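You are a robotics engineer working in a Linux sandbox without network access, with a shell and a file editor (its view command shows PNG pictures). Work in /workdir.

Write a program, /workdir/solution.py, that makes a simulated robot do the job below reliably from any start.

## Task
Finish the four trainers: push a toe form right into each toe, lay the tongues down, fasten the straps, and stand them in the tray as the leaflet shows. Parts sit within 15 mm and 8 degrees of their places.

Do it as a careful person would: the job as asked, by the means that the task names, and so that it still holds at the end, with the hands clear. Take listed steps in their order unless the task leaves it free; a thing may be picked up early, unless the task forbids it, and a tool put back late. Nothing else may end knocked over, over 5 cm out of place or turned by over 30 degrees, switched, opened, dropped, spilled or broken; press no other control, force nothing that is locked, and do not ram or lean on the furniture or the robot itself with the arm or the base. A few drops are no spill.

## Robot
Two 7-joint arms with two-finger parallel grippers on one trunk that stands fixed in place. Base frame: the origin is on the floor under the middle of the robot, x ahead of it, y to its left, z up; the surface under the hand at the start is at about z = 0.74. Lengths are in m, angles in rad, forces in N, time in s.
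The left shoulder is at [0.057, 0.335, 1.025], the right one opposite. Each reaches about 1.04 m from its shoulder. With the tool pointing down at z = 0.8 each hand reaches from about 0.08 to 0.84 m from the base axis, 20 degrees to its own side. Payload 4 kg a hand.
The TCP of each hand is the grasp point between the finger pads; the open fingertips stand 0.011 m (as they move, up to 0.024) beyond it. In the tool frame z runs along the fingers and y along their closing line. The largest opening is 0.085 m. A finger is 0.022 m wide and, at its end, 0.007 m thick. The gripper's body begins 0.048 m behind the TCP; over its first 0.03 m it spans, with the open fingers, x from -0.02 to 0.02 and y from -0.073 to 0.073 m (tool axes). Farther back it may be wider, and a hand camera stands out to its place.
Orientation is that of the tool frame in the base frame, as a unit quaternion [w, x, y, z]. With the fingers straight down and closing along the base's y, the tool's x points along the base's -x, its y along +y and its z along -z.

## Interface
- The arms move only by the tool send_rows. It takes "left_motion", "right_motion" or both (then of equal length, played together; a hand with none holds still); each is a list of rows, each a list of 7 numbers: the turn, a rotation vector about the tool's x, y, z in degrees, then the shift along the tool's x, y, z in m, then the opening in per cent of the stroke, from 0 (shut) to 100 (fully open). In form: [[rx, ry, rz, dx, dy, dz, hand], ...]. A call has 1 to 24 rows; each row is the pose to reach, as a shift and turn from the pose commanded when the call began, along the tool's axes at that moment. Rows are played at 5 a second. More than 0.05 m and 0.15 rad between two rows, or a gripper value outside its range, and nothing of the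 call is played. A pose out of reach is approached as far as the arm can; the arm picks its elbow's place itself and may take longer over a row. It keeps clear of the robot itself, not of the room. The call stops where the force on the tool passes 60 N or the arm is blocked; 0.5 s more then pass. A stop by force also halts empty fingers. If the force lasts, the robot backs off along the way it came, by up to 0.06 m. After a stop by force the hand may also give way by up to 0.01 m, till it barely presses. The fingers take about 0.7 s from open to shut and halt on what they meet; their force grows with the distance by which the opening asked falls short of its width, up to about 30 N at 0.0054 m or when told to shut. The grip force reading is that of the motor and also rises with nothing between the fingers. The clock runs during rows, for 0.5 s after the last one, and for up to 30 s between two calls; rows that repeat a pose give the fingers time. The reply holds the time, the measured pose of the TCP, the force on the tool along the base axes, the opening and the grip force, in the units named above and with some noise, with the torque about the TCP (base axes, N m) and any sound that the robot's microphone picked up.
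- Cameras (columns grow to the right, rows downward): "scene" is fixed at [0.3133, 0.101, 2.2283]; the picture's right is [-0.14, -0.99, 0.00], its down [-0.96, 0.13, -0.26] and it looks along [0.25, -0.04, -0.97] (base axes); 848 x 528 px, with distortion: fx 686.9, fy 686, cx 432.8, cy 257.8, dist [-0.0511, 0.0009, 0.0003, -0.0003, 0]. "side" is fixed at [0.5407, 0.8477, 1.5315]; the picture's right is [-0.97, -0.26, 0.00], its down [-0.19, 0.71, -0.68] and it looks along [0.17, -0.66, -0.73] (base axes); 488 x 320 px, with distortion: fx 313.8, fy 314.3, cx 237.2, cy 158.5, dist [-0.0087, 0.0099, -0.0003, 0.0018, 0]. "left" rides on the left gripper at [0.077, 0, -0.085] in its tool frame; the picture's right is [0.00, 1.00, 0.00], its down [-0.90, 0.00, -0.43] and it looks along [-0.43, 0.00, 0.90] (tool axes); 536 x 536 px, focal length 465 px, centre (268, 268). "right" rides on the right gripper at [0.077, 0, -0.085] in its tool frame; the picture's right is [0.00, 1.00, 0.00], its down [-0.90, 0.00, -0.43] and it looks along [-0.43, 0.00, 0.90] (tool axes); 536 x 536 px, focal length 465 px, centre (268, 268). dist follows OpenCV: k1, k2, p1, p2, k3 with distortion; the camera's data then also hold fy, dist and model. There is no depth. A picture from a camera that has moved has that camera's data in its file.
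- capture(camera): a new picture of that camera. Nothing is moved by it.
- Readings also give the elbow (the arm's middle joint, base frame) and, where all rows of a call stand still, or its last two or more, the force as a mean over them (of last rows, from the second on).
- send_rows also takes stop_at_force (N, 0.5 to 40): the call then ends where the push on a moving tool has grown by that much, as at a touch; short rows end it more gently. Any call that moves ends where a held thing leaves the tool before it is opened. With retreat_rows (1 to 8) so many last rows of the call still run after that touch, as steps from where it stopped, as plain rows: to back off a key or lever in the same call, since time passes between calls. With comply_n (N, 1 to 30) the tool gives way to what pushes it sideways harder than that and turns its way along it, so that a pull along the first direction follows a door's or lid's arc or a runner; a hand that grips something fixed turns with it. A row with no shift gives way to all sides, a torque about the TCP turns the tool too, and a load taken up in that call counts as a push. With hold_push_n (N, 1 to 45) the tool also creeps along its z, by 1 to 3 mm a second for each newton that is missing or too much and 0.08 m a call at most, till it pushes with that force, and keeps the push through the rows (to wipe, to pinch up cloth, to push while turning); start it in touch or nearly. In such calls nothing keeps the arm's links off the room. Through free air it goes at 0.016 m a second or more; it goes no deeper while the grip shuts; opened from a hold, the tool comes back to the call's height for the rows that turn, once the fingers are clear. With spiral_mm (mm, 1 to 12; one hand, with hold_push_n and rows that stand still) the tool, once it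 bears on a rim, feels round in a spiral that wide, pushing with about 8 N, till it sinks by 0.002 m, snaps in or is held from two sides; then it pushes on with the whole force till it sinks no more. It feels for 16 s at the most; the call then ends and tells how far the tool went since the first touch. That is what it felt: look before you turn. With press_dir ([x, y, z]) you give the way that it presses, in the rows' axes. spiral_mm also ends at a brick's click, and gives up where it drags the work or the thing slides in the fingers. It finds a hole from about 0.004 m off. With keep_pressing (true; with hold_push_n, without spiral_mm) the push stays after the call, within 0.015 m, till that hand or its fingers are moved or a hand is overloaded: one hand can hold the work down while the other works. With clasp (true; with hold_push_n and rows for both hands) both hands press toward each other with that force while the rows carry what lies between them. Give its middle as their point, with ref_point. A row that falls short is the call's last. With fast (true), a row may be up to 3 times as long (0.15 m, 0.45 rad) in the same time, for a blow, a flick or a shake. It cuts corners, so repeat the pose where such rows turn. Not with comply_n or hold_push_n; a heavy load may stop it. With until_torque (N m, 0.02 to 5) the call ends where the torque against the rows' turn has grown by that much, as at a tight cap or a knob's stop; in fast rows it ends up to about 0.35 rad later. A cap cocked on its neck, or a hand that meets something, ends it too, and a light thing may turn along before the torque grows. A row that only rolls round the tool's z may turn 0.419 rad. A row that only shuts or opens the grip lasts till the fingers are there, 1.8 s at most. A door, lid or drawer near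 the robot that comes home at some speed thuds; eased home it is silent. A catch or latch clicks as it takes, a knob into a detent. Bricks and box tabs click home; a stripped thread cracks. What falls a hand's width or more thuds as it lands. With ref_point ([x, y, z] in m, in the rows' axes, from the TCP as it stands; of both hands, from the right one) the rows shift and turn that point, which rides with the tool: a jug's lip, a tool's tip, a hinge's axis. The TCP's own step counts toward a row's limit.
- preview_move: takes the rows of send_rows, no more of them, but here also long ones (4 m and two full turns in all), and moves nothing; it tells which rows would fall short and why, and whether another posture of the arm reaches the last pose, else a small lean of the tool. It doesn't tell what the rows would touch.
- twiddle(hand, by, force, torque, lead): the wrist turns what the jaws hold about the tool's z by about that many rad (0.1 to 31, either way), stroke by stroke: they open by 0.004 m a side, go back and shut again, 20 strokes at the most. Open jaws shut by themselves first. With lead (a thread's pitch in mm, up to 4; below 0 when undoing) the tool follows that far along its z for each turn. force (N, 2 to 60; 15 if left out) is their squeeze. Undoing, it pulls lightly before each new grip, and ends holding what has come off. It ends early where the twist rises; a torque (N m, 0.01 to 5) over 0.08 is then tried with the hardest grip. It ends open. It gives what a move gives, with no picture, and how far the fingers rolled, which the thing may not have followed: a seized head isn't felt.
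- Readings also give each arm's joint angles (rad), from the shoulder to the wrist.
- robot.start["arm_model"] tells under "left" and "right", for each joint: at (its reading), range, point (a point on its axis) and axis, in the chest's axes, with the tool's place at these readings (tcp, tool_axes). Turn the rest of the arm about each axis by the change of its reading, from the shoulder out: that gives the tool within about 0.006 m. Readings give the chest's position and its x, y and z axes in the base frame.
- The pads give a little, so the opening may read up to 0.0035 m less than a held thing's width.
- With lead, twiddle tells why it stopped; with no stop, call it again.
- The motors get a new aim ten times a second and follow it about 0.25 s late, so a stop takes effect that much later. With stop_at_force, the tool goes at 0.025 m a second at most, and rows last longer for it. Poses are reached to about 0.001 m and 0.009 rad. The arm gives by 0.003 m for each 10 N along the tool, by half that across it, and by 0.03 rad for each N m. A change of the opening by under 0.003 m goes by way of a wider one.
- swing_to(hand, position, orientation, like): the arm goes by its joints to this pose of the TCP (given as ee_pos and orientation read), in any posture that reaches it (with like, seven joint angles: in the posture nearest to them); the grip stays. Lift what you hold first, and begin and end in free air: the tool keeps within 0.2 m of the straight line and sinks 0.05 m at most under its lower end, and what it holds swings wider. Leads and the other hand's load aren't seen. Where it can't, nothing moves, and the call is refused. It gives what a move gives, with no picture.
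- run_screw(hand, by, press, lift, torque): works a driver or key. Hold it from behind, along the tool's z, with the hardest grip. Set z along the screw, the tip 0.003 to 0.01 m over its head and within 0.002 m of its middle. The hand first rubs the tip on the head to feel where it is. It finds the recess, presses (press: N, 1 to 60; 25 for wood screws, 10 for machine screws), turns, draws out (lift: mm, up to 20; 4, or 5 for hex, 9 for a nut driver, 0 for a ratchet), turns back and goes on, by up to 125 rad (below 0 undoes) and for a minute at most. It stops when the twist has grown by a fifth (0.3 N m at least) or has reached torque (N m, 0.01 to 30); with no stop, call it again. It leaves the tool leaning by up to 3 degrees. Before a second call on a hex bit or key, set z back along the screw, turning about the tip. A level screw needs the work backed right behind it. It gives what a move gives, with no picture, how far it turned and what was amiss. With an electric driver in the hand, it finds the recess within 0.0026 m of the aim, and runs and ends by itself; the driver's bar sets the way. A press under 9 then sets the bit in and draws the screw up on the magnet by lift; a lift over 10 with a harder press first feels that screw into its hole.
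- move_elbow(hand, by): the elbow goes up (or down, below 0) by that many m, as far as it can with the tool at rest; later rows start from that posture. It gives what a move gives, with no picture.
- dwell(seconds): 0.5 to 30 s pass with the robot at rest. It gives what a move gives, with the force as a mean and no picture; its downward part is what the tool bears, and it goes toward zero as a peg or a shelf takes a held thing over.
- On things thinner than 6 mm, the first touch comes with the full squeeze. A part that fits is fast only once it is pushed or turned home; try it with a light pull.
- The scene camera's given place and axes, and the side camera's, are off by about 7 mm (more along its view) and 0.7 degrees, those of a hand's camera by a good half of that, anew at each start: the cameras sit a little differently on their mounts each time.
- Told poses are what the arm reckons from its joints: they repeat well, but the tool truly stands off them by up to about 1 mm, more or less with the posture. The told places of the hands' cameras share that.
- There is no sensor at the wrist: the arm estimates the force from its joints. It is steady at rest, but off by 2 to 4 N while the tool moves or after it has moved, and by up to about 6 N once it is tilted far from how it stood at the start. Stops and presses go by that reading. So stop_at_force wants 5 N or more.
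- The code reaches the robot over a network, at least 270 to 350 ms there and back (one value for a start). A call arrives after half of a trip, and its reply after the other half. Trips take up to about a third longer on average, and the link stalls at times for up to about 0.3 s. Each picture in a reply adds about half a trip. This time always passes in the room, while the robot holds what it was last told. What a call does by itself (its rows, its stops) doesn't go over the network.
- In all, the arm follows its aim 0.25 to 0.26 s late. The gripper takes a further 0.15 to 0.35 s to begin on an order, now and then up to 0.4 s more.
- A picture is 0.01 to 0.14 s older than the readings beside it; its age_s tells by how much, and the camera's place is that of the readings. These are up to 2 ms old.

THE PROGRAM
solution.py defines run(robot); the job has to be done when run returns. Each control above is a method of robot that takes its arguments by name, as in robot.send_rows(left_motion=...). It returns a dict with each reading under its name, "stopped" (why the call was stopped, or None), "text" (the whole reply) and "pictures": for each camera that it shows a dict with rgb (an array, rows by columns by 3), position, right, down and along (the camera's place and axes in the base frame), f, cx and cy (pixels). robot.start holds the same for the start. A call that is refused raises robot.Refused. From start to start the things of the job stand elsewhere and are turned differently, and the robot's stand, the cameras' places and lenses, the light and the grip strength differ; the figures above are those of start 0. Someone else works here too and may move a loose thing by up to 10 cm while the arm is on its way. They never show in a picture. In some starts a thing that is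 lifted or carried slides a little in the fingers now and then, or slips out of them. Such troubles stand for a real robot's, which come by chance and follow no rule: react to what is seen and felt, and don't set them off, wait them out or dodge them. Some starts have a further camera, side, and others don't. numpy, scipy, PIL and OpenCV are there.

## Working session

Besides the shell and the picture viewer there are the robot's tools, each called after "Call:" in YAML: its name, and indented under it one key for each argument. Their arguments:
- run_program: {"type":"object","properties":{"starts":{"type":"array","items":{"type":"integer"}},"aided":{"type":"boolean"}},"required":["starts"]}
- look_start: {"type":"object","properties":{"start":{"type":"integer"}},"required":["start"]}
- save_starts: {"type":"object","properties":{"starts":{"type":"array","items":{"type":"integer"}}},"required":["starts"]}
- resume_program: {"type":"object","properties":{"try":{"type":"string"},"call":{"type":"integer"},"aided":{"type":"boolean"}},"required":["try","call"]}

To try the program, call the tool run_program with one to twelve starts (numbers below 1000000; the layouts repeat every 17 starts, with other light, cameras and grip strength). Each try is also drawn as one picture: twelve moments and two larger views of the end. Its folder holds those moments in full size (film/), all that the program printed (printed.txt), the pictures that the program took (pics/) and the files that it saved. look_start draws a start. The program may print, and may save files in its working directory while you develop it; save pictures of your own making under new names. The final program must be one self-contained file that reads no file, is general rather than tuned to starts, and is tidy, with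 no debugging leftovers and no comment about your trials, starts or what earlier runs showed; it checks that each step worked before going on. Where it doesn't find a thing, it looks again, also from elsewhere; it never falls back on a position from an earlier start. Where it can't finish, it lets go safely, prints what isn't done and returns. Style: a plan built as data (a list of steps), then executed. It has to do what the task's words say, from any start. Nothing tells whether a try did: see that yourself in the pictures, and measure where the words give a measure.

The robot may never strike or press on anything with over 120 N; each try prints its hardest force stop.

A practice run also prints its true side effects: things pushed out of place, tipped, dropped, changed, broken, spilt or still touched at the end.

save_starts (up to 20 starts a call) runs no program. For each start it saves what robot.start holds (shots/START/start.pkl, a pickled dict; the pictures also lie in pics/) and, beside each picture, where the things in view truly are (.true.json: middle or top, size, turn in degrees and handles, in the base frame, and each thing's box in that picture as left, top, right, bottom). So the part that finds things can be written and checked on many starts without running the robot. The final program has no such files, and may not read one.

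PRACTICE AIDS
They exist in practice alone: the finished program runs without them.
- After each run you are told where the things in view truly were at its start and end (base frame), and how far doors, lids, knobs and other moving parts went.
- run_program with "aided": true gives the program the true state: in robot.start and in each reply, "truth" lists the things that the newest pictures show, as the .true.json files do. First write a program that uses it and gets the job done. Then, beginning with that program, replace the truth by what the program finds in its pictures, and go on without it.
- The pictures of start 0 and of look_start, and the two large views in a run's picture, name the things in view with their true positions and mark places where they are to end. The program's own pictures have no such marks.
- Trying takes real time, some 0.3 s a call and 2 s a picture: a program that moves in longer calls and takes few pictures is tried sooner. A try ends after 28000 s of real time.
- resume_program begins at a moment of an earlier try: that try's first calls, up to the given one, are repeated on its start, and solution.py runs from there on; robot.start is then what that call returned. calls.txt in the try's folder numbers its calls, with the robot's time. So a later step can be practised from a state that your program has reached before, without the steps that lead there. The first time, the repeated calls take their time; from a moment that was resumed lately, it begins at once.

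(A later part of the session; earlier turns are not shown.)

Call:
run_program:
  starts: [12,100,107,121,124,131,134,136]
  aided: true

```text
start 12: the program ran to its end; ended at 1517 s after 635 calls; force stops 0; side effects: none; picture: runs/038_start12/film.png
truly, at the start (base frame, m): pair tray middle [0.648, 0.081, 0.752], turned -86.0 degrees; blue left trainer middle [0.633, 0.384, 0.793], turned -89.0 degrees; toe form middle [0.895, 0.481, 0.76], turned 95.0 degrees; blue right trainer middle [0.655, 0.543, 0.793], turned -81.0 degrees; toe form middle [0.843, 0.291, 0.76], turned 179.0 degrees; green left trainer middle [0.665, -0.417, 0.793], turned -62.0 degrees; toe form middle [0.877, -0.185, 0.76], turned -175.0 degrees; green right trainer middle [0.661, -0.245, 0.793], turned -91.0 degrees; toe form middle [0.851, -0.359, 0.76], turned 174.0 degrees; green right strap end middle [0.666, -0.168, 0.88], turned to 68.8 degrees (shut 0.0, open 70.0); blue left strap end middle [0.638, 0.307, 0.88], turned to 68.8 degrees (shut 0.0, open 70.0); green right inner collar middle [0.627, -0.217, 0.812], turned to -0.0 degrees (shut 0.0, open 28.0); green right strap middle [0.665, -0.186, 0.824], turned to 86.0 degrees (shut 0.0, open 88.0); blue left inner collar middle [0.599, 0.356, 0.812], turned to -0.0 degrees (shut 0.0, open 28.0); green right tongue middle [0.685, -0.247, 0.845], turned to 60.0 degrees (shut 0.0, open 75.0); green right outer collar middle [0.626, -0.274, 0.812], turned to -0.0 degrees (shut 0.0, open 28.0)
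truly, at the end (base frame, m): pair tray middle [0.649, 0.081, 0.752], turned -86.0 degrees; blue left trainer middle [0.637, 0.236, 0.798], turned -86.0 degrees; toe form middle [0.709, -0.069, 0.788], turned -88.0 degrees; blue right trainer middle [0.644, 0.132, 0.798], turned -86.0 degrees; toe form middle [0.689, 0.237, 0.788], turned -85.0 degrees; green left trainer middle [0.652, 0.028, 0.798], turned -86.0 degrees; toe form middle [0.695, 0.136, 0.788], turned -87.0 degrees; green right trainer middle [0.658, -0.074, 0.798], turned -86.0 degrees; toe form middle [0.704, 0.028, 0.788], turned -86.0 degrees; blue left outer collar middle [0.6, 0.262, 0.817], turned to -0.0 degrees (shut 0.0, open 28.0); blue left tongue middle [0.633, 0.236, 0.825], turned to -0.0 degrees (shut 0.0, open 75.0); blue left inner collar middle [0.605, 0.205, 0.817], turned to -0.0 degrees (shut 0.0, open 28.0); blue left strap end middle [0.638, 0.268, 0.816], turned to -0.0 degrees (shut 0.0, open 70.0); blue left strap middle [0.641, 0.219, 0.83], turned to -0.0 degrees (shut 0.0, open 88.0); blue right inner collar middle [0.607, 0.157, 0.817], turned to -0.0 degrees (shut 0.0, open 28.0); blue right strap middle [0.646, 0.149, 0.83], turned to -0.0 degrees (shut 0.0, open 88.0)
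truly, parts that move: green right strap end turns from 0 (shut) to 70 (open) degrees: 68.8 at the start, -0 to 69.2 on the way, -0 at the end; blue left strap end turns from 0 (shut) to 70 (open) degrees: 68.8 at the start, -0 to 69.2 on the way, -0 at the end; green right inner collar turns from 0 (shut) to 28 (open) degrees: -0 at the start, -0 to 11.7 on the way, -0 at the end; green right strap turns from 0 (shut) to 88 (open) degrees: 86 at the start, -0 to 86.5 on the way, -0 at the end; blue left inner collar turns from 0 (shut) to 28 (open) degrees: -0 at the start, -0 to 12.2 on the way, -0 at the end; green right tongue turns from 0 (shut) to 75 (open) degrees: 60 at the start, -0 to 61.7 on the way, -0 at the end; green right outer collar turns from 0 (shut) to 28 (open) degrees: -0 at the start, -0 to 10.7 on the way, -0 at the end; blue left strap turns from 0 (shut) to 88 (open) degrees: 86 at the start, -0 to 86.5 on the way, -0 at the end
; cpu 94

start 100: the program ran to its end; ended at 1424 s after 622 calls; force stops 0; side effects: none; picture: runs/038_start100/film.png
truly, at the start (base frame, m): pair tray middle [0.635, 0.075, 0.752], turned 87.0 degrees; blue left trainer middle [0.652, 0.367, 0.793], turned -84.0 degrees; toe form middle [0.965, 0.516, 0.76], turned 110.0 degrees; blue right trainer middle [0.641, 0.495, 0.793], turned -92.0 degrees; toe form middle [0.915, 0.379, 0.76], turned 84.0 degrees; green left trainer middle [0.638, -0.4, 0.793], turned -90.0 degrees; toe form middle [0.901, -0.209, 0.76], turned -125.0 degrees; green right trainer middle [0.652, -0.216, 0.793], turned -96.0 degrees; toe form middle [0.903, -0.379, 0.76], turned -138.0 degrees; green right strap end middle [0.662, -0.139, 0.88],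 turned to 68.8 degrees (shut 0.0, open 70.0); green right inner collar middle [0.62, -0.185, 0.812], turned to -0.0 degrees (shut 0.0, open 28.0); green right strap middle [0.66, -0.157, 0.824], turned to 86.0 degrees (shut 0.0, open 88.0); blue right strap end middle [0.646, 0.572, 0.88], turned to 68.8 degrees (shut 0.0, open 70.0); green right outer collar middle [0.615, -0.241, 0.812], turned to -0.0 degrees (shut 0.0, open 28.0); green right tongue middle [0.675, -0.219, 0.845], turned to 60.0 degrees (shut 0.0, open 75.0); blue right inner collar middle [0.607, 0.524, 0.812], turned to -0.0 degrees (shut 0.0, open 28.0)
truly, at the end (base frame, m): pair tray middle [0.635, 0.075, 0.752], turned 87.0 degrees; blue left trainer middle [0.665, 0.37, 0.793], turned -84.0 degrees; toe form middle [0.709, 0.491, 0.783], turned -97.0 degrees; blue right trainer middle [0.658, 0.495, 0.793], turned -96.0 degrees; toe form middle [0.716, 0.374, 0.783], turned -84.0 degrees; green left trainer middle [0.736, -0.369, 0.793], turned -88.0 degrees; toe form middle [0.68, -0.189, 0.783], turned -102.0 degrees; green right trainer middle [0.629, -0.185, 0.793], turned -98.0 degrees; toe form middle [0.787, -0.369, 0.783], turned -86.0 degrees; green right strap end middle [0.643, -0.108, 0.879], turned to 69.3 degrees (shut 0.0, open 70.0); green right outer collar middle [0.591, -0.209, 0.812], turned to -0.0 degrees (shut 0.0, open 28.0); green right inner collar middle [0.598, -0.153, 0.812], turned to -0.0 degrees (shut 0.0, open 28.0); green right tongue middle [0.625, -0.185, 0.82], turned to -0.0 degrees (shut 0.0, open 75.0); green right strap middle [0.64, -0.126, 0.824], turned to 86.6 degrees (shut 0.0, open 88.0); green left outer collar middle [0.7, -0.341, 0.812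], turned to -0.0 degrees (shut 0.0, open 28.0); green left strap end middle [0.738, -0.336, 0.811], turned to -0.0 degrees (shut 0.0, open 70.0)
truly, parts that move: green right strap end turns from 0 (shut) to 70 (open) degrees: 68.8 at the start, 68.8 to 69.3 on the way, 69.3 at the end; green right inner collar turns from 0 (shut) to 28 (open) degrees: -0 at the start, -0 to 11.5 on the way, -0 at the end; green right strap turns from 0 (shut) to 88 (open) degrees: 86 at the start, 86 to 86.6 on the way, 86.6 at the end; blue right strap end turns from 0 (shut) to 70 (open) degrees: 68.8 at the start, -0 to 69.4 on the way, -0 at the end; green right outer collar turns from 0 (shut) to 28 (open) degrees: -0 at the start, -0 to 10.7 on the way, -0 at the end; green right tongue turns from 0 (shut) to 75 (open) degrees: 60 at the start, -0 to 61.4 on the way, -0 at the end; blue right inner collar turns from 0 (shut) to 28 (open) degrees: -0 at the start, -0 to 11.7 on the way, -0 at the end; green left outer collar turns from 0 (shut) to 28 (open) degrees: -0 at the start, -0 to 10.6 on the way, -0 at the end
 cpu 116

start 107: the program ran to its end; ended at 1416 s after 615 calls; force stops 1, the hardest at 63 N; side effects: none; picture: runs/038_start107/film.png
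truly, at the start (base frame, m): pair tray middle [0.714, 0.081, 0.752], turned -89.0 degrees; blue left trainer middle [0.696, 0.362, 0.793], turned -86.0 degrees; toe form middle [0.977, 0.515, 0.76], turned -78.0 degrees; blue right trainer middle [0.679, 0.487, 0.793], turned -91.0 degrees; toe form middle [0.892, 0.302, 0.76], turned -179.0 degrees; green left trainer middle [0.697, -0.377, 0.793], turned -111.0 degrees; toe form middle [0.879, -0.202, 0.76], turned -4.0 degrees; green right trainer middle [0.688, -0.221, 0.793], turned -96.0 degrees; toe form middle [0.914, -0.356, 0.76], turned 147.0 degrees; green right strap end middle [0.7, -0.144, 0.88], turned to 68.8 degrees (shut 0.0, open 70.0); green right outer collar middle [0.651, -0.246, 0.812], turned to -0.0 degrees (shut 0.0, open 28.0); green right inner collar middle [0.657, -0.189, 0.812], turned to -0.0 degrees (shut 0.0, open 28.0); green right tongue middle [0.712, -0.224, 0.845], turned to 60.0 degrees (shut 0.0, open 75.0); green right strap middle [0.698, -0.162, 0.824], turned to 86.0 degrees (shut 0.0, open 88.0); green left outer collar middle [0.675, -0.338, 0.812], turned to -0.0 degrees (shut 0.0, open 28.0); green left inner collar middle [0.655, -0.391, 0.812], turned to -0.0 degrees (shut 0.0, open 28.0)
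truly, at the end (base frame, m): pair tray middle [0.714, 0.081, 0.752], turned -89.0 degrees; blue left trainer middle [0.713, 0.237, 0.798], turned -90.0 degrees; toe form middle [0.764, 0.137, 0.788], turned -91.0 degrees; blue right trainer middle [0.713, 0.135, 0.798], turned -89.0 degrees; toe form middle [0.764, 0.235, 0.788], turned -89.0 degrees; green left trainer middle [0.714, 0.03, 0.798], turned -90.0 degrees; toe form middle [0.761, -0.068, 0.788], turned -93.0 degrees; green right trainer middle [0.715, -0.073, 0.798], turned -89.0 degrees; toe form middle [0.765, 0.03, 0.788], turned -88.0 degrees; blue left outer collar middle [0.678, 0.266, 0.817], turned to -0.0 degrees (shut 0.0, open 28.0); blue left inner collar middle [0.678, 0.209, 0.817], turned to -0.0 degrees (shut 0.0, open 28.0); blue left tongue middle [0.708, 0.237, 0.825], turned to -0.0 degrees (shut 0.0, open 75.0); blue left strap end middle [0.716, 0.269, 0.816], turned to -0.0 degrees (shut 0.0, open 70.0); blue left strap middle [0.715, 0.22, 0.83], turned to -0.0 degrees (shut 0.0, open 88.0); blue right inner collar middle [0.678, 0.162, 0.817], turned to -0.0 degrees (shut 0.0, open 28.0); blue right strap middle [0.715, 0.152, 0.83], turned to -0.0 degrees (shut 0.0, open 88.0)
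truly, parts that move: green right strap end turns from 0 (shut) to 70 (open) degrees: 68.8 at the start, -0 to 69.3 on the way, -0 at the end; green right outer collar turns from 0 (shut) to 28 (open) degrees: -0 at the start, -0 to 10.2 on the way, -0 at the end; green right inner collar turns from 0 (shut) to 28 (open) degrees: -0 at the start, -0 to 11.5 on the way, -0 at the end; green right tongue turns from 0 (shut) to 75 (open) degrees: 60 at the start, -0 to 61.9 on the way, -0 at the end; green right strap turns from 0 (shut) to 88 (open) degrees: 86 at the start, -0 to 86.6 on the way, -0 at the end; green left outer collar turns from 0 (shut) to 28 (open) degrees: -0 at the start, -0 to 10.8 on the way, -0 at the end; green left inner collar turns from 0 (shut) to 28 (open) degrees: -0 at the start, -0 to 10.1 on the way, -0 at the end; green left strap end turns from 0 (shut) to 70 (open) degrees: 68.8 at the start, -0 to 69.3 on the way, -0 at the end
; cpu 83

start 121: the program ran to its end; ended at 1468 s after 617 calls; force stops 0; side effects: none; picture: runs/038_start121/film.png
truly, at the start (base frame, m): pair tray middle [0.651, 0.089, 0.752], turned -91.0 degrees; blue left trainer middle [0.661, 0.386, 0.793], turned -87.0 degrees; toe form middle [0.848, 0.585, 0.76], turned -87.0 degrees; blue right trainer middle [0.646, 0.547, 0.793], turned -110.0 degrees; toe form middle [0.846, 0.326, 0.76], turned 178.0 degrees; green left trainer middle [0.655, -0.377, 0.793], turned -68.0 degrees; toe form middle [0.85, -0.163, 0.76], turned -3.0 degrees; green right trainer middle [0.637, -0.209, 0.793], turned -97.0 degrees; toe form middle [0.969, -0.263, 0.76], turned -88.0 degrees; green right strap end middle [0.65, -0.133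, 0.88], turned to 68.8 degrees (shut 0.0, open 70.0); green right inner collar middle [0.606, -0.177, 0.812], turned to -0.0 degrees (shut 0.0, open 28.0); green right tongue middle [0.661, -0.213, 0.845], turned to 60.0 degrees (shut 0.0, open 75.0); green right outer collar middle [0.599, -0.234, 0.812], turned to -0.0 degrees (shut 0.0, open 28.0); green right strap middle [0.647, -0.151, 0.824], turned to 86.0 degrees (shut 0.0, open 88.0); blue left strap end middle [0.667, 0.309, 0.88], turned to 68.8 degrees (shut 0.0, open 70.0); green left outer collar middle [0.612, -0.363, 0.812], turned to -0.0 degrees (shut 0.0, open 28.0)
truly, at the end (base frame, m): pair tray middle [0.651, 0.089, 0.752], turned -91.0 degrees; blue left trainer middle [0.653, 0.244, 0.798], turned -91.0 degrees; toe form middle [0.719, 0.517, 0.783], turned -111.0 degrees; blue right trainer middle [0.671, 0.537, 0.793], turned -113.0 degrees; toe form middle [0.703, 0.242, 0.788], turned -89.0 degrees; green left trainer middle [0.649, 0.036, 0.798], turned -91.0 degrees; toe form middle [0.699, -0.065, 0.788], turned -94.0 degrees; green right trainer middle [0.649, -0.066, 0.798], turned -91.0 degrees; toe form middle [0.699, 0.033, 0.788], turned -90.0 degrees; blue left outer collar middle [0.619, 0.274, 0.817], turned to -0.0 degrees (shut 0.0, open 28.0); blue left inner collar middle [0.618, 0.217, 0.817], turned to -0.0 degrees (shut 0.0, open 28.0); blue left tongue middle [0.648, 0.245, 0.825], turned to -0.0 degrees (shut 0.0, open 75.0); blue left strap middle [0.655, 0.227, 0.83], turned to -0.0 degrees (shut 0.0, open 88.0); blue left strap end middle [0.657, 0.276, 0.816], turned to -0.0 degrees (shut 0.0, open 70.0); blue right outer collar middle [0.628, 0.524, 0.812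], turned to -0.0 degrees (shut 0.0, open 28.0); green right outer collar middle [0.614, -0.095, 0.817], turned to -0.0 degrees (shut 0.0, open 28.0)
truly, parts that move: green right strap end turns from 0 (shut) to 70 (open) degrees: 68.8 at the start, -0 to 69.9 on the way, -0 at the end; green right inner collar turns from 0 (shut) to 28 (open) degrees: -0 at the start, -0 to 12.1 on the way, -0 at the end; green right tongue turns from 0 (shut) to 75 (open) degrees: 60 at the start, -0 to 62.3 on the way, -0 at the end; green right outer collar turns from 0 (shut) to 28 (open) degrees: -0 at the start, -0 to 10.9 on the way, -0 at the end; green right strap turns from 0 (shut) to 88 (open) degrees: 86 at the start, -0 to 87.4 on the way, -0 at the end; blue left strap end turns from 0 (shut) to 70 (open) degrees: 68.8 at the start, -0 to 69.9 on the way, -0 at the end; green left outer collar turns from 0 (shut) to 28 (open) degrees: -0 at the start, -0 to 10.6 on the way, -0 at the end; blue left inner collar turns from 0 (shut) to 28 (open) degrees: -0 at the start, -0 to 12.2 on the way, -0 at the end
 cpu 110

start 124: the program ran to its end; ended at 1494 s after 636 calls; force stops 0; side effects: none; picture: runs/038_start124/film.png
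truly, at the start (base frame, m): pair tray middle [0.714, 0.081, 0.752], turned -89.0 degrees; blue left trainer middle [0.696, 0.363, 0.793], turned -86.0 degrees; toe form middle [0.977, 0.515, 0.76], turned -78.0 degrees; blue right trainer middle [0.679, 0.488, 0.793], turned -91.0 degrees; toe form middle [0.891, 0.302, 0.76], turned -179.0 degrees; green left trainer middle [0.697, -0.377, 0.793], turned -110.0 degrees; toe form middle [0.879, -0.202, 0.76], turned -4.0 degrees; green right trainer middle [0.689, -0.22, 0.793], turned -96.0 degrees; toe form middle [0.914, -0.356, 0.76], turned 147.0 degrees; blue left strap end middle [0.704, 0.286, 0.88], turned to 68.8 degrees (shut 0.0, open 70.0); blue left inner collar middle [0.663, 0.332, 0.812], turned to -0.0 degrees (shut 0.0, open 28.0); blue left strap middle [0.703, 0.304, 0.824], turned to 86.0 degrees (shut 0.0, open 88.0); blue left outer collar middle [0.659, 0.389, 0.812], turned to -0.0 degrees (shut 0.0, open 28.0); blue left tongue middle [0.719, 0.365, 0.845], turned to 60.0 degrees (shut 0.0, open 75.0); green right strap end middle [0.7, -0.144, 0.88], turned to 68.8 degrees (shut 0.0, open 70.0); blue right outer collar middle [0.644, 0.459, 0.812], turned to -0.0 degrees (shut 0.0, open 28.0)
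truly, at the end (base frame, m): pair tray middle [0.714, 0.081, 0.752], turned -89.0 degrees; blue left trainer middle [0.713, 0.238, 0.798], turned -90.0 degrees; toe form middle [0.766, 0.138, 0.788], turned -91.0 degrees; blue right trainer middle [0.715, 0.136, 0.798], turned -89.0 degrees; toe form middle [0.763, 0.239, 0.788], turned -90.0 degrees; green left trainer middle [0.716, 0.029, 0.798], turned -90.0 degrees; toe form middle [0.767, -0.071, 0.788], turned -92.0 degrees; green right trainer middle [0.717, -0.073, 0.798], turned -90.0 degrees; toe form middle [0.766, 0.027, 0.788], turned -88.0 degrees; blue left outer collar middle [0.678, 0.267, 0.817], turned to -0.0 degrees (shut 0.0, open 28.0); blue left inner collar middle [0.679, 0.21, 0.817], turned to -0.0 degrees (shut 0.0, open 28.0); blue left tongue middle [0.708, 0.239, 0.825], turned to -0.0 degrees (shut 0.0, open 75.0); blue left strap end middle [0.716, 0.27, 0.816], turned to -0.0 degrees (shut 0.0, open 70.0); blue left strap middle [0.716, 0.221, 0.83], turned to -0.0 degrees (shut 0.0, open 88.0); blue right inner collar middle [0.679, 0.163, 0.817], turned to -0.0 degrees (shut 0.0, open 28.0); blue right strap middle [0.717, 0.153, 0.83], turned to -0.0 degrees (shut 0.0, open 88.0)
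truly, parts that move: blue left strap end turns from 0 (shut) to 70 (open) degrees: 68.8 at the start, -0 to 69.3 on the way, -0 at the end; blue left inner collar turns from 0 (shut) to 28 (open) degrees: -0 at the start, -0 to 10.6 on the way, -0 at the end; blue left strap turns from 0 (shut) to 88 (open) degrees: 86 at the start, -0 to 86.6 on the way, -0 at the end; blue left outer collar turns from 0 (shut) to 28 (open) degrees: -0 at the start, -0 to 10.8 on the way, -0 at the end; blue left tongue turns from 0 (shut) to 75 (open) degrees: 60 at the start, -0 to 62.2 on the way, -0 at the end; green right strap end turns from 0 (shut) to 70 (open) degrees: 68.8 at the start, -0 to 69.3 on the way, -0 at the end; blue right outer collar turns from 0 (shut) to 28 (open) degrees: -0 at the start, -0 to 12.8 on the way, -0 at the end; green left strap end turns from 0 (shut) to 70 (open) degrees: 68.8 at the start, -0 to 69.5 on the way, -0 at the end
; cpu 83

start 131: the program ran to its end; ended at 1394 s after 588 calls; force stops 0; side effects: none; picture: runs/038_start131/film.png
truly, at the start (base frame, m): pair tray middle [0.648, 0.081, 0.752], turned -86.0 degrees; blue left trainer middle [0.633, 0.384, 0.793], turned -89.0 degrees; toe form middle [0.895, 0.481, 0.76], turned 95.0 degrees; blue right trainer middle [0.655, 0.543, 0.793], turned -81.0 degrees; toe form middle [0.843, 0.291, 0.76], turned 179.0 degrees; green left trainer middle [0.665, -0.417, 0.793], turned -62.0 degrees; toe form middle [0.877, -0.185, 0.76], turned -175.0 degrees; green right trainer middle [0.661, -0.245, 0.793], turned -91.0 degrees; toe form middle [0.851, -0.359, 0.76], turned 174.0 degrees; blue left strap end middle [0.638, 0.307, 0.88], turned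 to 68.8 degrees (shut 0.0, open 70.0); blue left inner collar middle [0.599, 0.356, 0.812], turned to -0.0 degrees (shut 0.0, open 28.0); blue left strap middle [0.637, 0.325, 0.824], turned to 86.0 degrees (shut 0.0, open 88.0); green right strap end middle [0.666, -0.168, 0.88], turned to 68.8 degrees (shut 0.0, open 70.0); blue left tongue middle [0.656, 0.386, 0.845], turned to 60.0 degrees (shut 0.0, open 75.0); blue left outer collar middle [0.597, 0.413, 0.812], turned to -0.0 degrees (shut 0.0, open 28.0); green right inner collar middle [0.627, -0.217, 0.812], turned to -0.0 degrees (shut 0.0, open 28.0)
truly, at the end (base frame, m): pair tray middle [0.648, 0.081, 0.752], turned -86.0 degrees; blue left trainer middle [0.636, 0.237, 0.798], turned -86.0 degrees; toe form middle [0.695, 0.138, 0.788], turned -88.0 degrees; blue right trainer middle [0.644, 0.133, 0.798], turned -86.0 degrees; toe form middle [0.687, 0.239, 0.788], turned -84.0 degrees; green left trainer middle [0.649, 0.03, 0.798], turned -86.0 degrees; toe form middle [0.7, 0.033, 0.788], turned -84.0 degrees; green right trainer middle [0.658, -0.071, 0.798], turned -86.0 degrees; toe form middle [0.708, -0.064, 0.788], turned -89.0 degrees; blue left outer collar middle [0.6, 0.264, 0.817], turned to -0.0 degrees (shut 0.0, open 28.0); blue left tongue middle [0.632, 0.237, 0.825], turned to -0.0 degrees (shut 0.0, open 75.0); blue left inner collar middle [0.604, 0.207, 0.817], turned to -0.0 degrees (shut 0.0, open 28.0); blue left strap end middle [0.637, 0.269, 0.816], turned to -0.0 degrees (shut 0.0, open 70.0); blue left strap middle [0.64, 0.22, 0.83], turned to -0.0 degrees (shut 0.0, open 88.0); blue right inner collar middle [0.608, 0.158, 0.817], turned to -0.0 degrees (shut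 0.0, open 28.0); blue right strap middle [0.646, 0.15, 0.83], turned to -0.0 degrees (shut 0.0, open 88.0)
truly, parts that move: blue left strap end turns from 0 (shut) to 70 (open) degrees: 68.8 at the start, -0 to 69.2 on the way, -0 at the end; blue left inner collar turns from 0 (shut) to 28 (open) degrees: -0 at the start, -0 to 12.6 on the way, -0 at the end; blue left strap turns from 0 (shut) to 88 (open) degrees: 86 at the start, -0 to 86.5 on the way, -0 at the end; green right strap end turns from 0 (shut) to 70 (open) degrees: 68.8 at the start, -0 to 69.1 on the way, -0 at the end; blue left tongue turns from 0 (shut) to 75 (open) degrees: 60 at the start, -0 to 61.7 on the way, -0 at the end; blue left outer collar turns from 0 (shut) to 28 (open) degrees: -0 at the start, -0 to 10.2 on the way, -0 at the end; green right inner collar turns from 0 (shut) to 28 (open) degrees: -0 at the start, -0 to 11.5 on the way, -0 at the end; green right outer collar turns from 0 (shut) to 28 (open) degrees: -0 at the start, -0 to 10.5 on the way, -0 at the end
; cpu 97

start 134: the program ran to its end; ended at 1768 s after 655 calls; force stops 0; side effects: none; picture: runs/038_start134/film.png
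truly, at the start (base frame, m): pair tray middle [0.635, 0.075, 0.752], turned 87.0 degrees; blue left trainer middle [0.652, 0.367, 0.793], turned -84.0 degrees; toe form middle [0.965, 0.516, 0.76], turned 110.0 degrees; blue right trainer middle [0.641, 0.495, 0.793], turned -92.0 degrees; toe form middle [0.915, 0.379, 0.76], turned 84.0 degrees; green left trainer middle [0.638, -0.4, 0.793], turned -90.0 degrees; toe form middle [0.901, -0.209, 0.76], turned -125.0 degrees; green right trainer middle [0.652, -0.216, 0.793], turned -96.0 degrees; toe form middle [0.903, -0.379, 0.76], turned -138.0 degrees; blue left strap end middle [0.663, 0.29, 0.88], turned to 68.8 degrees (shut 0.0, open 70.0); blue left inner collar middle [0.62, 0.335, 0.812], turned to -0.0 degrees (shut 0.0, open 28.0); blue left strap middle [0.661, 0.308, 0.824], turned to 86.0 degrees (shut 0.0, open 88.0); blue left tongue middle [0.676, 0.37, 0.845], turned to 60.0 degrees (shut 0.0, open 75.0); blue left outer collar middle [0.614, 0.392, 0.812], turned to -0.0 degrees (shut 0.0, open 28.0); green right strap end middle [0.662, -0.139, 0.88], turned to 68.8 degrees (shut 0.0, open 70.0); green right outer collar middle [0.615, -0.241, 0.812], turned to -0.0 degrees (shut 0.0, open 28.0)
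truly, at the end (base frame, m): pair tray middle [0.635, 0.074, 0.752], turned 87.0 degrees; blue left trainer middle [0.652, 0.367, 0.793], turned -84.0 degrees; toe form middle [0.566, 0.052, 0.762], turned 91.0 degrees; blue right trainer middle [0.641, 0.495, 0.793], turned -92.0 degrees; toe form middle [0.566, 0.004, 0.765], turned -94.0 degrees; green left trainer middle [0.649, -0.37, 0.793], turned -90.0 degrees; toe form middle [0.901, -0.209, 0.76], turned -125.0 degrees; green right trainer middle [0.652, -0.216, 0.793], turned -96.0 degrees; toe form middle [0.7, -0.371, 0.783], turned -88.0 degrees; blue left strap end middle [0.663, 0.29, 0.88], turned to 68.8 degrees (shut 0.0, open 70.0); blue left inner collar middle [0.62, 0.335, 0.812], turned to -0.0 degrees (shut 0.0, open 28.0); blue left tongue middle [0.676, 0.37, 0.845], turned to 60.0 degrees (shut 0.0, open 75.0); green right strap end middle [0.662, -0.139, 0.88], turned to 68.8 degrees (shut 0.0, open 70.0); blue left outer collar middle [0.614, 0.392, 0.812], turned to -0.0 degrees (shut 0.0, open 28.0); green right strap middle [0.66, -0.157, 0.824], turned to 86.0 degrees (shut 0.0, open 88.0); green left strap end middle [0.653, -0.448, 0.879], turned to 69.3 degrees (shut 0.0, open 70.0)
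truly, parts that move: blue left strap end turns from 0 (shut) to 70 (open) degrees: 68.8 at the start, 68.8 to 68.8 on the way, 68.8 at the end; blue left inner collar turns from 0 (shut) to 28 (open) degrees: -0 at the start, -0 to -0 on the way, -0 at the end; blue left strap turns from 0 (shut) to 88 (open) degrees: 86 at the start, 86 to 86 on the way, 86 at the end; blue left tongue turns from 0 (shut) to 75 (open) degrees: 60 at the start, 60 to 60 on the way, 60 at the end; blue left outer collar turns from 0 (shut) to 28 (open) degrees: -0 at the start, -0 to -0 on the way, -0 at the end; green right strap end turns from 0 (shut) to 70 (open) degrees: 68.8 at the start, 68.8 to 68.8 on the way, 68.8 at the end; green right outer collar turns from 0 (shut) to 28 (open) degrees: -0 at the start, -0 to -0 on the way, -0 at the end; blue right outer collar turns from 0 (shut) to 28 (open) degrees: -0 at the start, -0 to -0 on the way, -0 at the end
 cpu 240

start 136: the program ran to its end; ended at 1239 s after 525 calls; force stops 0; side effects: none; picture: runs/038_start136/film.png
truly, at the start (base frame, m): pair tray middle [0.652, 0.069, 0.752], turned -90.0 degrees; blue left trainer middle [0.635, 0.392, 0.793], turned -86.0 degrees; toe form middle [0.886, 0.482, 0.76], turned -112.0 degrees; blue right trainer middle [0.674, 0.539, 0.793], turned -93.0 degrees; toe form middle [0.879, 0.347, 0.76], turned 72.0 degrees; green left trainer middle [0.643, -0.372, 0.793], turned -89.0 degrees; toe form middle [0.835, -0.152, 0.76], turned -2.0 degrees; green right trainer middle [0.665, -0.233, 0.793], turned -90.0 degrees; toe form middle [0.904, -0.32, 0.76], turned 4.0 degrees; blue left strap end middle [0.643, 0.315, 0.88], turned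 to 68.8 degrees (shut 0.0, open 70.0); green right strap end middle [0.668, -0.156, 0.88], turned to 68.8 degrees (shut 0.0, open 70.0); green right inner collar middle [0.63, -0.205, 0.812], turned to -0.0 degrees (shut 0.0, open 28.0); blue left strap middle [0.641, 0.333, 0.824], turned to 86.0 degrees (shut 0.0, open 88.0); blue left inner collar middle [0.602, 0.362, 0.812], turned to -0.0 degrees (shut 0.0, open 28.0); green right strap middle [0.668, -0.173, 0.824], turned to 86.0 degrees (shut 0.0, open 88.0); green right outer collar middle [0.63, -0.262, 0.812], turned to -0.0 degrees (shut 0.0, open 28.0)
truly, at the end (base frame, m): pair tray middle [0.652, 0.069, 0.752], turned -90.0 degrees; blue left trainer middle [0.652, 0.224, 0.798], turned -90.0 degrees; toe form middle [0.703, 0.222, 0.788], turned -88.0 degrees; blue right trainer middle [0.65, 0.124, 0.798], turned -90.0 degrees; toe form middle [0.701, 0.127, 0.788], turned -92.0 degrees; green left trainer middle [0.652, 0.015, 0.798], turned -90.0 degrees; toe form middle [0.702, 0.014, 0.788], turned -88.0 degrees; green right trainer middle [0.65, -0.089, 0.798], turned -91.0 degrees; toe form middle [0.701, -0.088, 0.788], turned -93.0 degrees; blue left outer collar middle [0.618, 0.253, 0.817], turned to -0.0 degrees (shut 0.0, open 28.0); blue left inner collar middle [0.618, 0.196, 0.817], turned to -0.0 degrees (shut 0.0, open 28.0); blue left tongue middle [0.648, 0.225, 0.825], turned to -0.0 degrees (shut 0.0, open 75.0); blue left strap end middle [0.655, 0.256, 0.816], turned to -0.0 degrees (shut 0.0, open 70.0); blue left strap middle [0.655, 0.207, 0.83], turned to -0.0 degrees (shut 0.0, open 88.0); blue right inner collar middle [0.615, 0.152, 0.817], turned to -0.0 degrees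 (shut 0.0, open 28.0); blue right strap middle [0.653, 0.142, 0.83], turned to -0.0 degrees (shut 0.0, open 88.0)
truly, parts that move: blue left strap end turns from 0 (shut) to 70 (open) degrees: 68.8 at the start, -0 to 69.3 on the way, -0 at the end; green right strap end turns from 0 (shut) to 70 (open) degrees: 68.8 at the start, -0 to 69.2 on the way, -0 at the end; green right inner collar turns from 0 (shut) to 28 (open) degrees: -0 at the start, -0 to 11.9 on the way, -0 at the end; blue left strap turns from 0 (shut) to 88 (open) degrees: 86 at the start, -0 to 86.7 on the way, -0 at the end; blue left inner collar turns from 0 (shut) to 28 (open) degrees: -0 at the start, -0 to 13.1 on the way, -0 at the end; green right strap turns from 0 (shut) to 88 (open) degrees: 86 at the start, -0 to 86.5 on the way, -0 at the end; green right outer collar turns from 0 (shut) to 28 (open) degrees: -0 at the start, -0 to 10.3 on the way, -0 at the end; blue left tongue turns from 0 (shut) to 75 (open) degrees: 60 at the start, -0 to 65.3 on the way, -0 at the end
; cpu 72
```

```bash
cd /workdir; python3 dev/s.py 038 | sed -E 's/(\.[0-9])[0-9]+/\1/g' | cut -c1-260 | head -150
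```

```text
== 100 Mgl t 
  #41 I:gl P (-12,2,58 t19 y-1)s52/2.6 U (21,2,42 t2 y0)s30/1.5 U (51,-1,43 t1 y2)s2/-2.5 
  #90 I:br D [form moved] 
  #100 I:br D D LEFT#129 ~ [right hand was stopped on its way] ?f 
  #138 I:br P ~ (-13,-3,58 t19 y-1)s52/-3.9 U (20,-1,42 t2 y2)s32/-3.4 U (51,1,43 t1 y-1)s2/1.5 
  #186 I:bl ?f [form unseen] 
  #194 I:bl D D P (-11,2,57 t19 y0)s50/2.6 U (27,2,42 t1 y2)s22/-0.4 U (51,-1,43 t1 y0)s2/-0.5 
  #279 I:gr D P LEFT#305 ~ [right hand was stopped on its way] ~ ?f 
  #312 I:gr (51,-1,43 t1 y2) Mgl ~ t Mgr t D ~ D ~ P LEFT#394 ~ [right hand was stopped on its way] ?f 
  #402 I:gr D P ~ (-14,-2,58 t20 y-1)s53/1.3 U (20,-3,42 t2 y-2)s32/-1.1 U (51,3,43 t1 y-4)s2/5.4 T...x4 St t St t St...x3 t [noway make room round green right]...x21 [During handling of above exception, another exce] [too many setbacks] 
  END 622 calls 1423.4 s; cpu 116
== 107 
  #29 I:br P (-13,-1,58 t19 y0)s54/-2.6 U (23,-2,42 t2 y-1)s28/0 U (51,1,43 t1 y-2)s1/3.3 
  #78 I:gr ?f N D P (-13,-3,58 t19 y-1)s54/-5.2 U (23,-1,42 t2 y0)s28/-3.4 U (50,2,43 t1 y-3)s2/4.8 
  #160 I:bl N...x3 D t D P LEFT#260 (-4,3,55 t16 y3)s46/2.6 U (14,3,42 t2 y2)s36/0.1 U (51,-2,43 t1 y2)s1/-3.3 
  #290 I:gl N D t P LEFT#343 (-6,1,56 t17 y0)s48/6.5 H t (-5,2,55 t16 y0)s48/5.2 H (22,3,42 t2 y1)s28/2 U (50,0,43 t1 y1)s2/-1.4 T t T T t T St...x3 t St t St t Mgl Mgr LEFT#529 ~ [right hand was stopped on its way] back sen:stopped in row 3 (right hand): the 
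  END 615 calls 1415.8 s; cpu 83
== 12 REF:swing_to it found no way there; nothing #23 REF:swing_to it found no way there; nothing #25 Mgl ~ 
  #44 I:gl N D LEFT#67 ~ [right hand was stopped on its way] ?f 
  #75 I:gl N D P (-15,2,59 t20 y1)s55/0 U (26,3,42 t1 y2)s26/09261308573497486 U (52,-2,43 t1 y0)s0/-2926130857349747 
  #158 I:br D ~ P LEFT#188 ~ [left hand was stopped on its way] ?f 
  #196 I:br D ~ t P LEFT#235 (1,-2,54 t15 y0)s43/-7.8 U (5,-5,47 t12 y1)s44/-11.7 S (44,-3,43 t0 y2)s6/-4.4 S (50,-2,43 t1 y1)s2/-2.5 U (52,2,43 t1 y-1)s1/1.5 
  #289 I:gr N D P LEFT#344 (-4,-1,56 t16 y0)s46/-2.6 U (17,-2,42 t2 y0)s33/-2 U (52,2,43 t1 y-2)s1/2.9 
  #375 I:bl P LEFT#395 (-10,1,57 t19 y-1)s50/2.6 U (26,1,42 t1 y0)s25/0.5 U (52,-3,43 t1 y1)s1/-2.5 T...x4 t St St t St St Mgl Mgr Mbr Mbl 
  END 635 calls 1516.7 s; cpu 94
== 121 Mgl t 
  #39 I:gl P ~ (-6,0,56 t18 y-1)s49/-1.3 U (27,2,42 t1 y1)s24/0.5 U (50,-1,43 t1 y2)s2/-3.4 
  #88 I:br D LEFT#97 ~ [left hand was stopped on its way] ?f 
  #105 I:br P ~ LEFT#125 (-13,1,56 t20 y2)s56/7.8 H (13,-1,42 t2 y7)s37/-8.2 U (52,0,43 t1 y2)s0/-1 
  #154 I:gr N N D t P ~ (-9,-6,50 t17 y-2)s58/-14.2 H (21,-3,42 t2 y-9)s28/5.6 U (51,3,43 t1 y-6)s1/9.1 U (50,2,43 t1 y-2)s2/3.4 
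  #257 I:bl N [form moved] 
  #268 I:bl N P LEFT#293 ~ [left hand was stopped on its way] ~ ?f 
  #301 I:bl N D ~ D ~ P ~ (1,6,48 t13 y3)s47/10.4 H (28,5,42 t1 y6)s22/-2.2 U (50,-1,43 t1 y3)s2/-2 T...x4 St t [noway make room round blue right]...x20 ND St St Mgl Mgr Mbl 
  END 617 calls 1467.3 s; cpu 110
== 124 
  #27 I:br P LEFT#46 (-5,-1,56 t17 y1)s48/-1.3 U (25,-2,42 t1 y-2)s24/-0.5 U (51,2,43 t1 y-1)s1/3.8 
  #77 I:gr ?f N P (-9,-2,57 t18 y0)s50/-1.3 U (23,-2,42 t2 y0)s27/-3 U (50,1,43 t1 y-3)s3/3.4 
  #142 I:bl N...x3 D D P (-8,2,57 t18 y1)s51/3.9 U (10,3,43 t3 y2)s40/3.9 U (11,2,45 t1 y2)s40/2.6 S (41,3,43 t0 y1)s9/2.5 S (50,1,43 t1 y0)s2/0.4 
  #293 I:gl N [form moved] 
  #304 I:gl N D D t P LEFT#378 (-21,7,51 t19 y4)s70/14.2 H (22,4,42 t2 y9)s27/-6148526193401874 U (50,-4,43 t1 y5)s0/-7.8 U (50,-0,43 t1 y3)s2/-2.9 T...x4 St...x4 t St Mgl Mgr Mbr Mbl 
  END 636 calls 1493.7 s; cpu 83
== 131 REF:swing_to it found no way there; nothing #23 REF:swing_to it found no way there; nothing #25 Mgl ~ 
  #44 I:gl N D ~ t P LEFT#98 (-7,1,56 t18 y-1)s50/0 U (28,2,42 t1 y0)s24/2 U (51,-2,43 t1 y2)s1/-3.4 
  #128 I:br D LEFT#137 ~ [left hand was stopped on its way] ?f 
  #145 I:br D ~ P LEFT#183 (-9,-2,57 t18 y-1)s50/-2.6 U (31,-2,42 t1 y-2)s19/-1 U (50,0,43 t1 y-2)s2/3.4 
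  #213 I:gr N D t P LEFT#264 (-3,-2,55 t16 y0)s46/-2.6 U (13,-3,42 t2 y-3)s37/-09261308573497486 U (50,3,43 t1 y-4)s2/4.4 
  #294 I:bl N [form moved] 
  #305 I:bl ?f [form unseen] 
  #311 I:bl D P LEFT#348 (-9,0,57 t18 y-2)s50/-1.3 U (15,2,42 t2 y1)s34/1926130857349747 U (51,0,43 t1 y2)s1/-2.5 T...x4 St t St St t St Mgl Mgr Mbr Mbl t 
  END 588 calls 1394.0 s; cpu 97
== 134 Mgl t 
  #41 I:gl P LEFT#61 (-6,2,56 t17 y0)s47/3.9 U (16,2,42 t2 y0)s35/2.5 U (51,-1,43 t1 y2)s2/-3.4 
  #91 I:br D [form moved] 
  #101 I:br D LEFT#110 ~ [left hand was stopped on its way] ~ ?f 
  #118 I:br D ~ ~ [left hand nohold] ?f 
  #144 I:br D ~ ~ [left hand nohold] ?f 
  #170 I:br N ?f D ~ t ~ N ?f D ~ [left hand nohold] ?f 
  #241 I:br N ?f D ~ [left hand nohold] ?f 
  #278 I:br D ~ [left hand nohold] ?f 
  #295 I:br D ~ [left hand nohold] ?f 
  #312 I:br D ~ [left hand nohold] ?f 
  #329 I:br D ~ [right hand nohold] ?f 
  #348 I:br D ~ [left hand nohold] ?f 
  #365 I:br D ~ [left hand nohold] ?f 
  #382 I:br D ~ [left hand nohold] ?f 
  #399 I:br D ~ [left hand nohold] ?f 
  #416 I:br D ~ ~ D ~ [left hand nohold] ?f 
  #452 I:br D ~ [left hand nohold] ?f 
  #471 I:br D ~ [left hand nohold] ?f 
  #490 I:br D t ~ [left hand nohold] ?f 
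  #509 I:br D ~ [right hand nohold] ?f 
  #528 I:br D t ~ [left hand nohold] ?f ND 
  #549 I:bl D ~ [left hand nohold] ?f 
  #566 I:bl D ~ [left hand nohold] ?f 
  #583 I:bl D ~ [right hand nohold] ?f 
  #602 I:bl N ?f D ~ [left hand nohold] ?f 
  #641 I:bl D ~ [left hand nohold] [left hand nohold] [During handling of above exception, another exce] [too many setbacks] 
  END 655 calls 1767.7 s; cpu 240
== 136 
  #27 I:br D P ~ (-12,-3,58 t18 y-2)s53/-2.6 U (19,-2,42 t2 y0)s33/-2 U (52,2,43 t1 y-2)s1/3.8 
  #95 I:gl D P ~ LEFT#135 (-3,2,55 t16 y-1)s46/2.6 U (14,3,42 t2 y3)s37/-1.3 U (51,-1,43 t1 y2)s2/-3.4 
  #165 I:bl P ~ (-13,1,58 t19 y1)s53/0 U (18,2,42 t2 y2)s33/-0.3 U (51,-2,43 t1 y1)s2/-3.4 
  #215 I:gr N D D P LEFT#284 (-14,-2,58 t20 y-1)s54/-5.2 U (17,-3,42 t2 y-7)s34/3.2 U (51,1,43 t1 y-2)s2/2.9 T...x4 t St...x4 t Mgl t Mgr Mbr t Mbl 
  END 525 calls 1238.6 s; cpu 72
```

```bash
cd /workdir && grep -n "make room" runs/038_start100/printed.txt | head -2; n=$(grep -n "make room" runs/038_start100/printed.txt | head -1 | cut -d: -f1); sed -n "$((n-22)),$((n+3))p" runs/038_start100/printed.txt | cut -c1-200; echo; n=$(grep -n "make room" runs/038_start121/printed.txt | head -1 | cut -d: -f1); sed -n "$((n-16)),$((n+3))p" runs/038_start121/printed.txt | cut -c1-200
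```

```text
206:strap of the green right trainer fastened: found no way to make room round the green right trainer
210:strap of the green right trainer fastened: found no way to make room round the green right trainer
  #533 saw green left trainer (0.737,-0.368,2) err(0.8,1.3,0.5) z0.740 tilt0 T/S [-0.0, 87.8] form [51. -2. 43.] t1 y2
       state 1.0 -3.5 1 0
#533 t1265 stroke green left trainer strap_strokes 9
   #538 send_rows stopped in row 9 (right hand): the force on the tool changed by as much as was asked; the commanded pose now lies on the row's line, as far along as the tool got [-2.5, -1.8, 0.7]
  #543 saw green left trainer (0.736,-0.368,2) err(0.3,1.3,0.5) z0.740 tilt0 T/S [-0.0, 87.1] form [51. -2. 43.] t1 y2
       state 1.0 -3.5 1 0
#543 t1283 stroke green left trainer strap_strokes 9
  #554 saw green left trainer (0.736,-0.367,2) err(0.2,1.8,0.5) z0.740 tilt0 T/S [-0.0, -0.0] form [51. -2. 43.] t1 y2
       state 1.0 -3.5 1 1
  #557 saw blue right trainer (0.658,0.498,-6) err(-0.3,2.7,0.3) z0.740 tilt0 T/S [-0.0, 86.8] form [51.  1. 43.] t1 y-1
       state 1.0 1.9073869142650253 1 0
#557 t1318 stroke blue right trainer strap_strokes 9
  #568 saw blue right trainer (0.658,0.497,-6) err(0.2,2.3,0.0) z0.740 tilt0 T/S [-0.0, -0.0] form [51.  1. 43.] t1 y-1
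       state 1.0 1.9073869142650253 1 1
  #570 saw blue left trainer (0.665,0.371,6) err(0.3,1.3,-0.3) z0.740 tilt0 T/S [-0.0, 86.6] form [51. -1. 43.] t1 y0
       state 1.0 -1.4073869142650253 1 0
#570 t1348 stroke blue left trainer strap_strokes 9
   #576 send_rows stopped in row 11 (left hand): the force on the tool changed by as much as was asked; the commanded pose now lies on the row's line, as far along as the tool got [1.9, 1.0, 2.1]
  #581 saw blue left trainer (0.666,0.371,6) err(0.8,1.4,-0.3) z0.740 tilt0 T/S [-0.0, -0.0] form [51. -1. 43.] t1 y0
       state 1.0 -1.4073869142650253 1 1
  #584 saw green right trainer (0.629,-0.183,-8) err(0.1,1.6,0.3) z0.740 tilt0 T/S [-0.0, 86.6] form [51.  3. 43.] t1 y-4
       state 2.0 6.71774004495899 1 0
strap of the green right trainer fastened: found no way to make room round the green right trainer
#584 t1382 recover
  #586 saw green right trainer (0.629,-0.183,-8) err(-0.4,1.7,0.3) z0.740 tilt0 T/S [-0.0, 86.6] form [51.  3. 43.] t1 y-4
       state 2.0 6.71774004495899 1 0

#431 t1076 stroke green right trainer tongue_strokes 7
  #442 saw green right trainer (0.663,-0.212,-9) err(-0.6,0.6,-0.0) z0.740 tilt0 T/S [-0.0, 87.4] form [50.  2. 43.] t1 y-2
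       state 2.0 3.4073869142650253 1 0
  #445 saw blue left trainer (0.675,0.388,3) err(1.9,-0.3,-0.1) z0.740 tilt0 T/S [65.5, 87.3] form [50. -1. 43.] t1 y3
       state 2.0 -3.3136683173472576 0 0
#445 t1109 stroke blue left trainer tongue_strokes 7
  #456 saw blue left trainer (0.674,0.388,3) err(0.9,-0.0,0.1) z0.740 tilt0 T/S [-0.0, 87.3] form [50. -1. 43.] t1 y3
       state 2.0 -3.3136683173472576 1 0
  #459 saw green left trainer (0.669,-0.356,22) err(-0.4,1.0,-0.1) z0.740 tilt0 T/S [-0.0, 86.5] form [50. -1. 43.] t1 y2
       state 3.0 -2.9073869142650253 1 0
#459 t1142 stroke green left trainer strap_strokes 9
   #465 send_rows stopped in row 9 (right hand): the force on the tool changed by as much as was asked; the commanded pose now lies on the row's line, as far along as the tool got [0.5, 0.9, 2.9]
  #470 saw green left trainer (0.669,-0.356,22) err(-0.4,1.0,0.3) z0.740 tilt0 T/S [-0.0, -0.0] form [50. -1. 43.] t1 y2
       state 3.0 -2.9073869142650253 1 1
  #473 saw blue right trainer (0.672,0.538,-23) err(1.4,0.6,-0.4) z0.740 tilt0 T/S [-0.0, 86.9] form [52.  0. 43.] t1 y2
       state 0.0 -2.3136683173472576 1 0
strap of the blue right trainer fastened: found no way to make room round the blue right trainer
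#473 t1177 recover
  #475 saw blue right trainer (0.672,0.538,-23) err(1.4,0.6,-0.1) z0.740 tilt0 T/S [-0.0, 86.9] form [52.  0. 43.] t1 y2
       state 0.0 -2.3136683173472576 1 0
```

```bash
cd /workdir && cat dev/p.sh dev/d.sh; dev/p.sh 038_start107 520 575 | cut -c1-330; dev/d.sh 038_start107 524 540 | cut -c1-250
```

```text
#!/bin/bash
# p.sh run from to : printed lines between two call numbers
awk -v a=${2:-0} -v b=${3:-99999} '{ if (match($0,/#[0-9]+/)) n=substr($0,RSTART+1,RLENGTH-1)+0; if (n>=a&&n<=b&&NF) print }' /workdir/runs/$1/printed.txt | grep -v "^       state" | sed -E 's/ trainer//g; s/np.float64//g; s/ +/ /g; s/the force on the tool changed by as much as was asked.*got/TOUCH/; s/ z0.740 tilt0//' | cut -c1-${W:-170}
#!/bin/bash
# d.sh run from to : detail lines
awk -v a=$2 -v b=$3 '{n=substr($1,2)+0; if(n>=a&&n<=b) print}' /workdir/runs/$1/detail.txt | sed -E 's/ trainer \([^)]*\)//; s/ z0.740 tilt0//; s/ +/ /g; s/\. / /g; s/\.\]/]/g'
 #522 saw tray (0.714,0.081,1) err(0.2,0.0,-0.0)
#522 t1238 move_shoe green right [right cost 1.1 at [ 0.677 -0.217 0.864] yaw -8 tilt 10 roll 0]
 #529 TRUE MOVE toe form2 [ 0.76 -0.226 0.783] -> [ 0.741 -0.222 0.783] yaw -103.0 tilt 1
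 #529 send_rows stopped in row 5 (right hand): the held thing left the tool; the commanded pose is now the measured one [-0.1, -0.6, 8.0]
 INHAND #529 t1254 move_shoe:2160 r [ 0.679 -0.217 0.86 ] g12.3 F[-0.1, -0.6, 8.0] inhand [-20. 1. -56.] dtilt -1 dyaw -1
green right in its bay: the right hand was stopped on its way
#529 t1254 recover
#530 t1256 put_back right
 #532 send_rows stopped in row 3 (right hand): the force on the tool passed its limit at 63 N (the readings are from after the stop); the commanded pose is now the measur
#534 t1263 search green right
 #538 saw green right (0.696,-0.215,-10) err(0.5,0.6,0.1) T/S [-0.0, -0.0] form [46. 4. 43.] t1 y-4
 #541 saw tray (0.714,0.082,1) err(0.1,0.7,-0.4)
#541 t1277 move_shoe green right [right cost 1.2 at [ 0.663 -0.21 0.864] yaw -10 tilt 10 roll 0]
 #555 saw green right (0.715,-0.073,1) err(0.3,0.5,-0.3) z0.745 tilt0 T/S [-0.0, -0.0] form [46. 4. 48.] t1 y-4
 #558 saw blue right (0.699,0.487,-1) err(0.8,-0.2,-0.4) T/S [-0.0, -0.0] form [51. 1. 43.] t1 y-2
 #560 saw tray (0.714,0.082,1) err(0.1,0.6,-0.3)
#560 t1319 move_shoe blue right [left cost 2.1 at [0.665 0.488 0.864] yaw -1 tilt 10 roll 0]
 #573 saw blue right (0.714,0.136,1) err(0.6,0.6,-0.3) z0.745 tilt0 T/S [-0.0, -0.0] form [51. 1. 48.] t1 y-2
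 #575 saw blue left (0.710,0.364,4) err(0.7,-0.2,0.4) T/S [-0.0, -0.0] form [51. -2. 43.] t1 y2
#524 t1244 travel:1691 r [ 0.678 -0.217 0.968] g85.2 F[0.7, 0.4, 0.7]
#525 t1246 move_shoe:2154 r [ 0.678 -0.217 0.864] g85.2 F[1.1, 0.3, 1.2] | green right err(0.9,0.3,0.3) T/S [-0.0, -0.0] form [50 2 43] t1 y-3
#527 t1250 move_shoe:2156 r [ 0.678 -0.217 0.803] g85.2 F[0.2, -0.3, 1.8] | green right err(0.9,0.3,0.3) T/S [-0.0, -0.0] form [50 2 43] t1 y-3
#528 t1252 move_shoe:2157 r [ 0.677 -0.218 0.805] g73.2 F[2.8, 0.2, 3.5] | green right err(0.9,-0.7,0.3) T/S [-0.0, -0.0] form [50 2 43] t1 y-3
#529 t1254 move_shoe:2160 r [ 0.679 -0.217 0.86 ] g12.3 F[-0.1, -0.6, 8.0] inhand [-20 1 -56] dtilt -1 dyaw -1 | green right err(16.9,-3.7,1.3) T/S [-0.0, -0.0] form [47 3 43] t1 y-4
#530 t1256 recover:1843 r [ 0.679 -0.217 0.86 ] g12.3 F[1.1, -0.9, 8.0] inhand [-20 1 -56] dtilt -0 dyaw -1 | green right err(16.9,-3.7,1.3) T/S [-0.0, -0.0] form [47 3 43] t1 y-4
#531 t1258 put_back:1836 r [ 0.679 -0.217 0.86 ] g12.3 F[-14.8, -3.2, 52.2] inhand [-20 1 -56] dtilt -1 dyaw -1 | green right err(16.9,-3.7,1.3) T/S [-0.0, -0.0] form [47 3 43] t1 y-4
#532 t1259 put_back:1837 r [ 0.68 -0.217 0.86 ] g12.3 F[-1.8, 1.6, 4.9] inhand [-20 1 -56] dtilt -1 dyaw -1 | green right err(15.9,-3.7,1.3) T/S [-0.0, -0.0] form [47 3 43] t1 y-4
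#533 t1261 let_go:1823 r [ 0.681 -0.217 0.859] g85.2 F[0.7, 0.1, 1.2] | green right err(14.9,-5.7,2.3) T/S [-0.0, -0.0] form [46 4 43] t1 y-4
#534 t1263 rise:1686 r [ 0.68 -0.217 0.967] g85.2 F[1.1, -0.9, 1.2]
#535 t1266 travel:1691 r [ 0.62 -0.222 1.177] g85.2 F[1.8, 1.1, 2.4]
#537 t1270 travel:1691 r [ 0.602 -0.211 1.017] g85.2 F[1.6, 1.1, 2.3]
#539 t1274 travel:1691 r [ 0.44 -0.33 1.095] g85.2 F[2.1, 0.5, 1.1]
#540 t1277 travel:1691 l [0.622 0.081 1.176] g85.2 F[-0.8, 0.0, 3.4]
```

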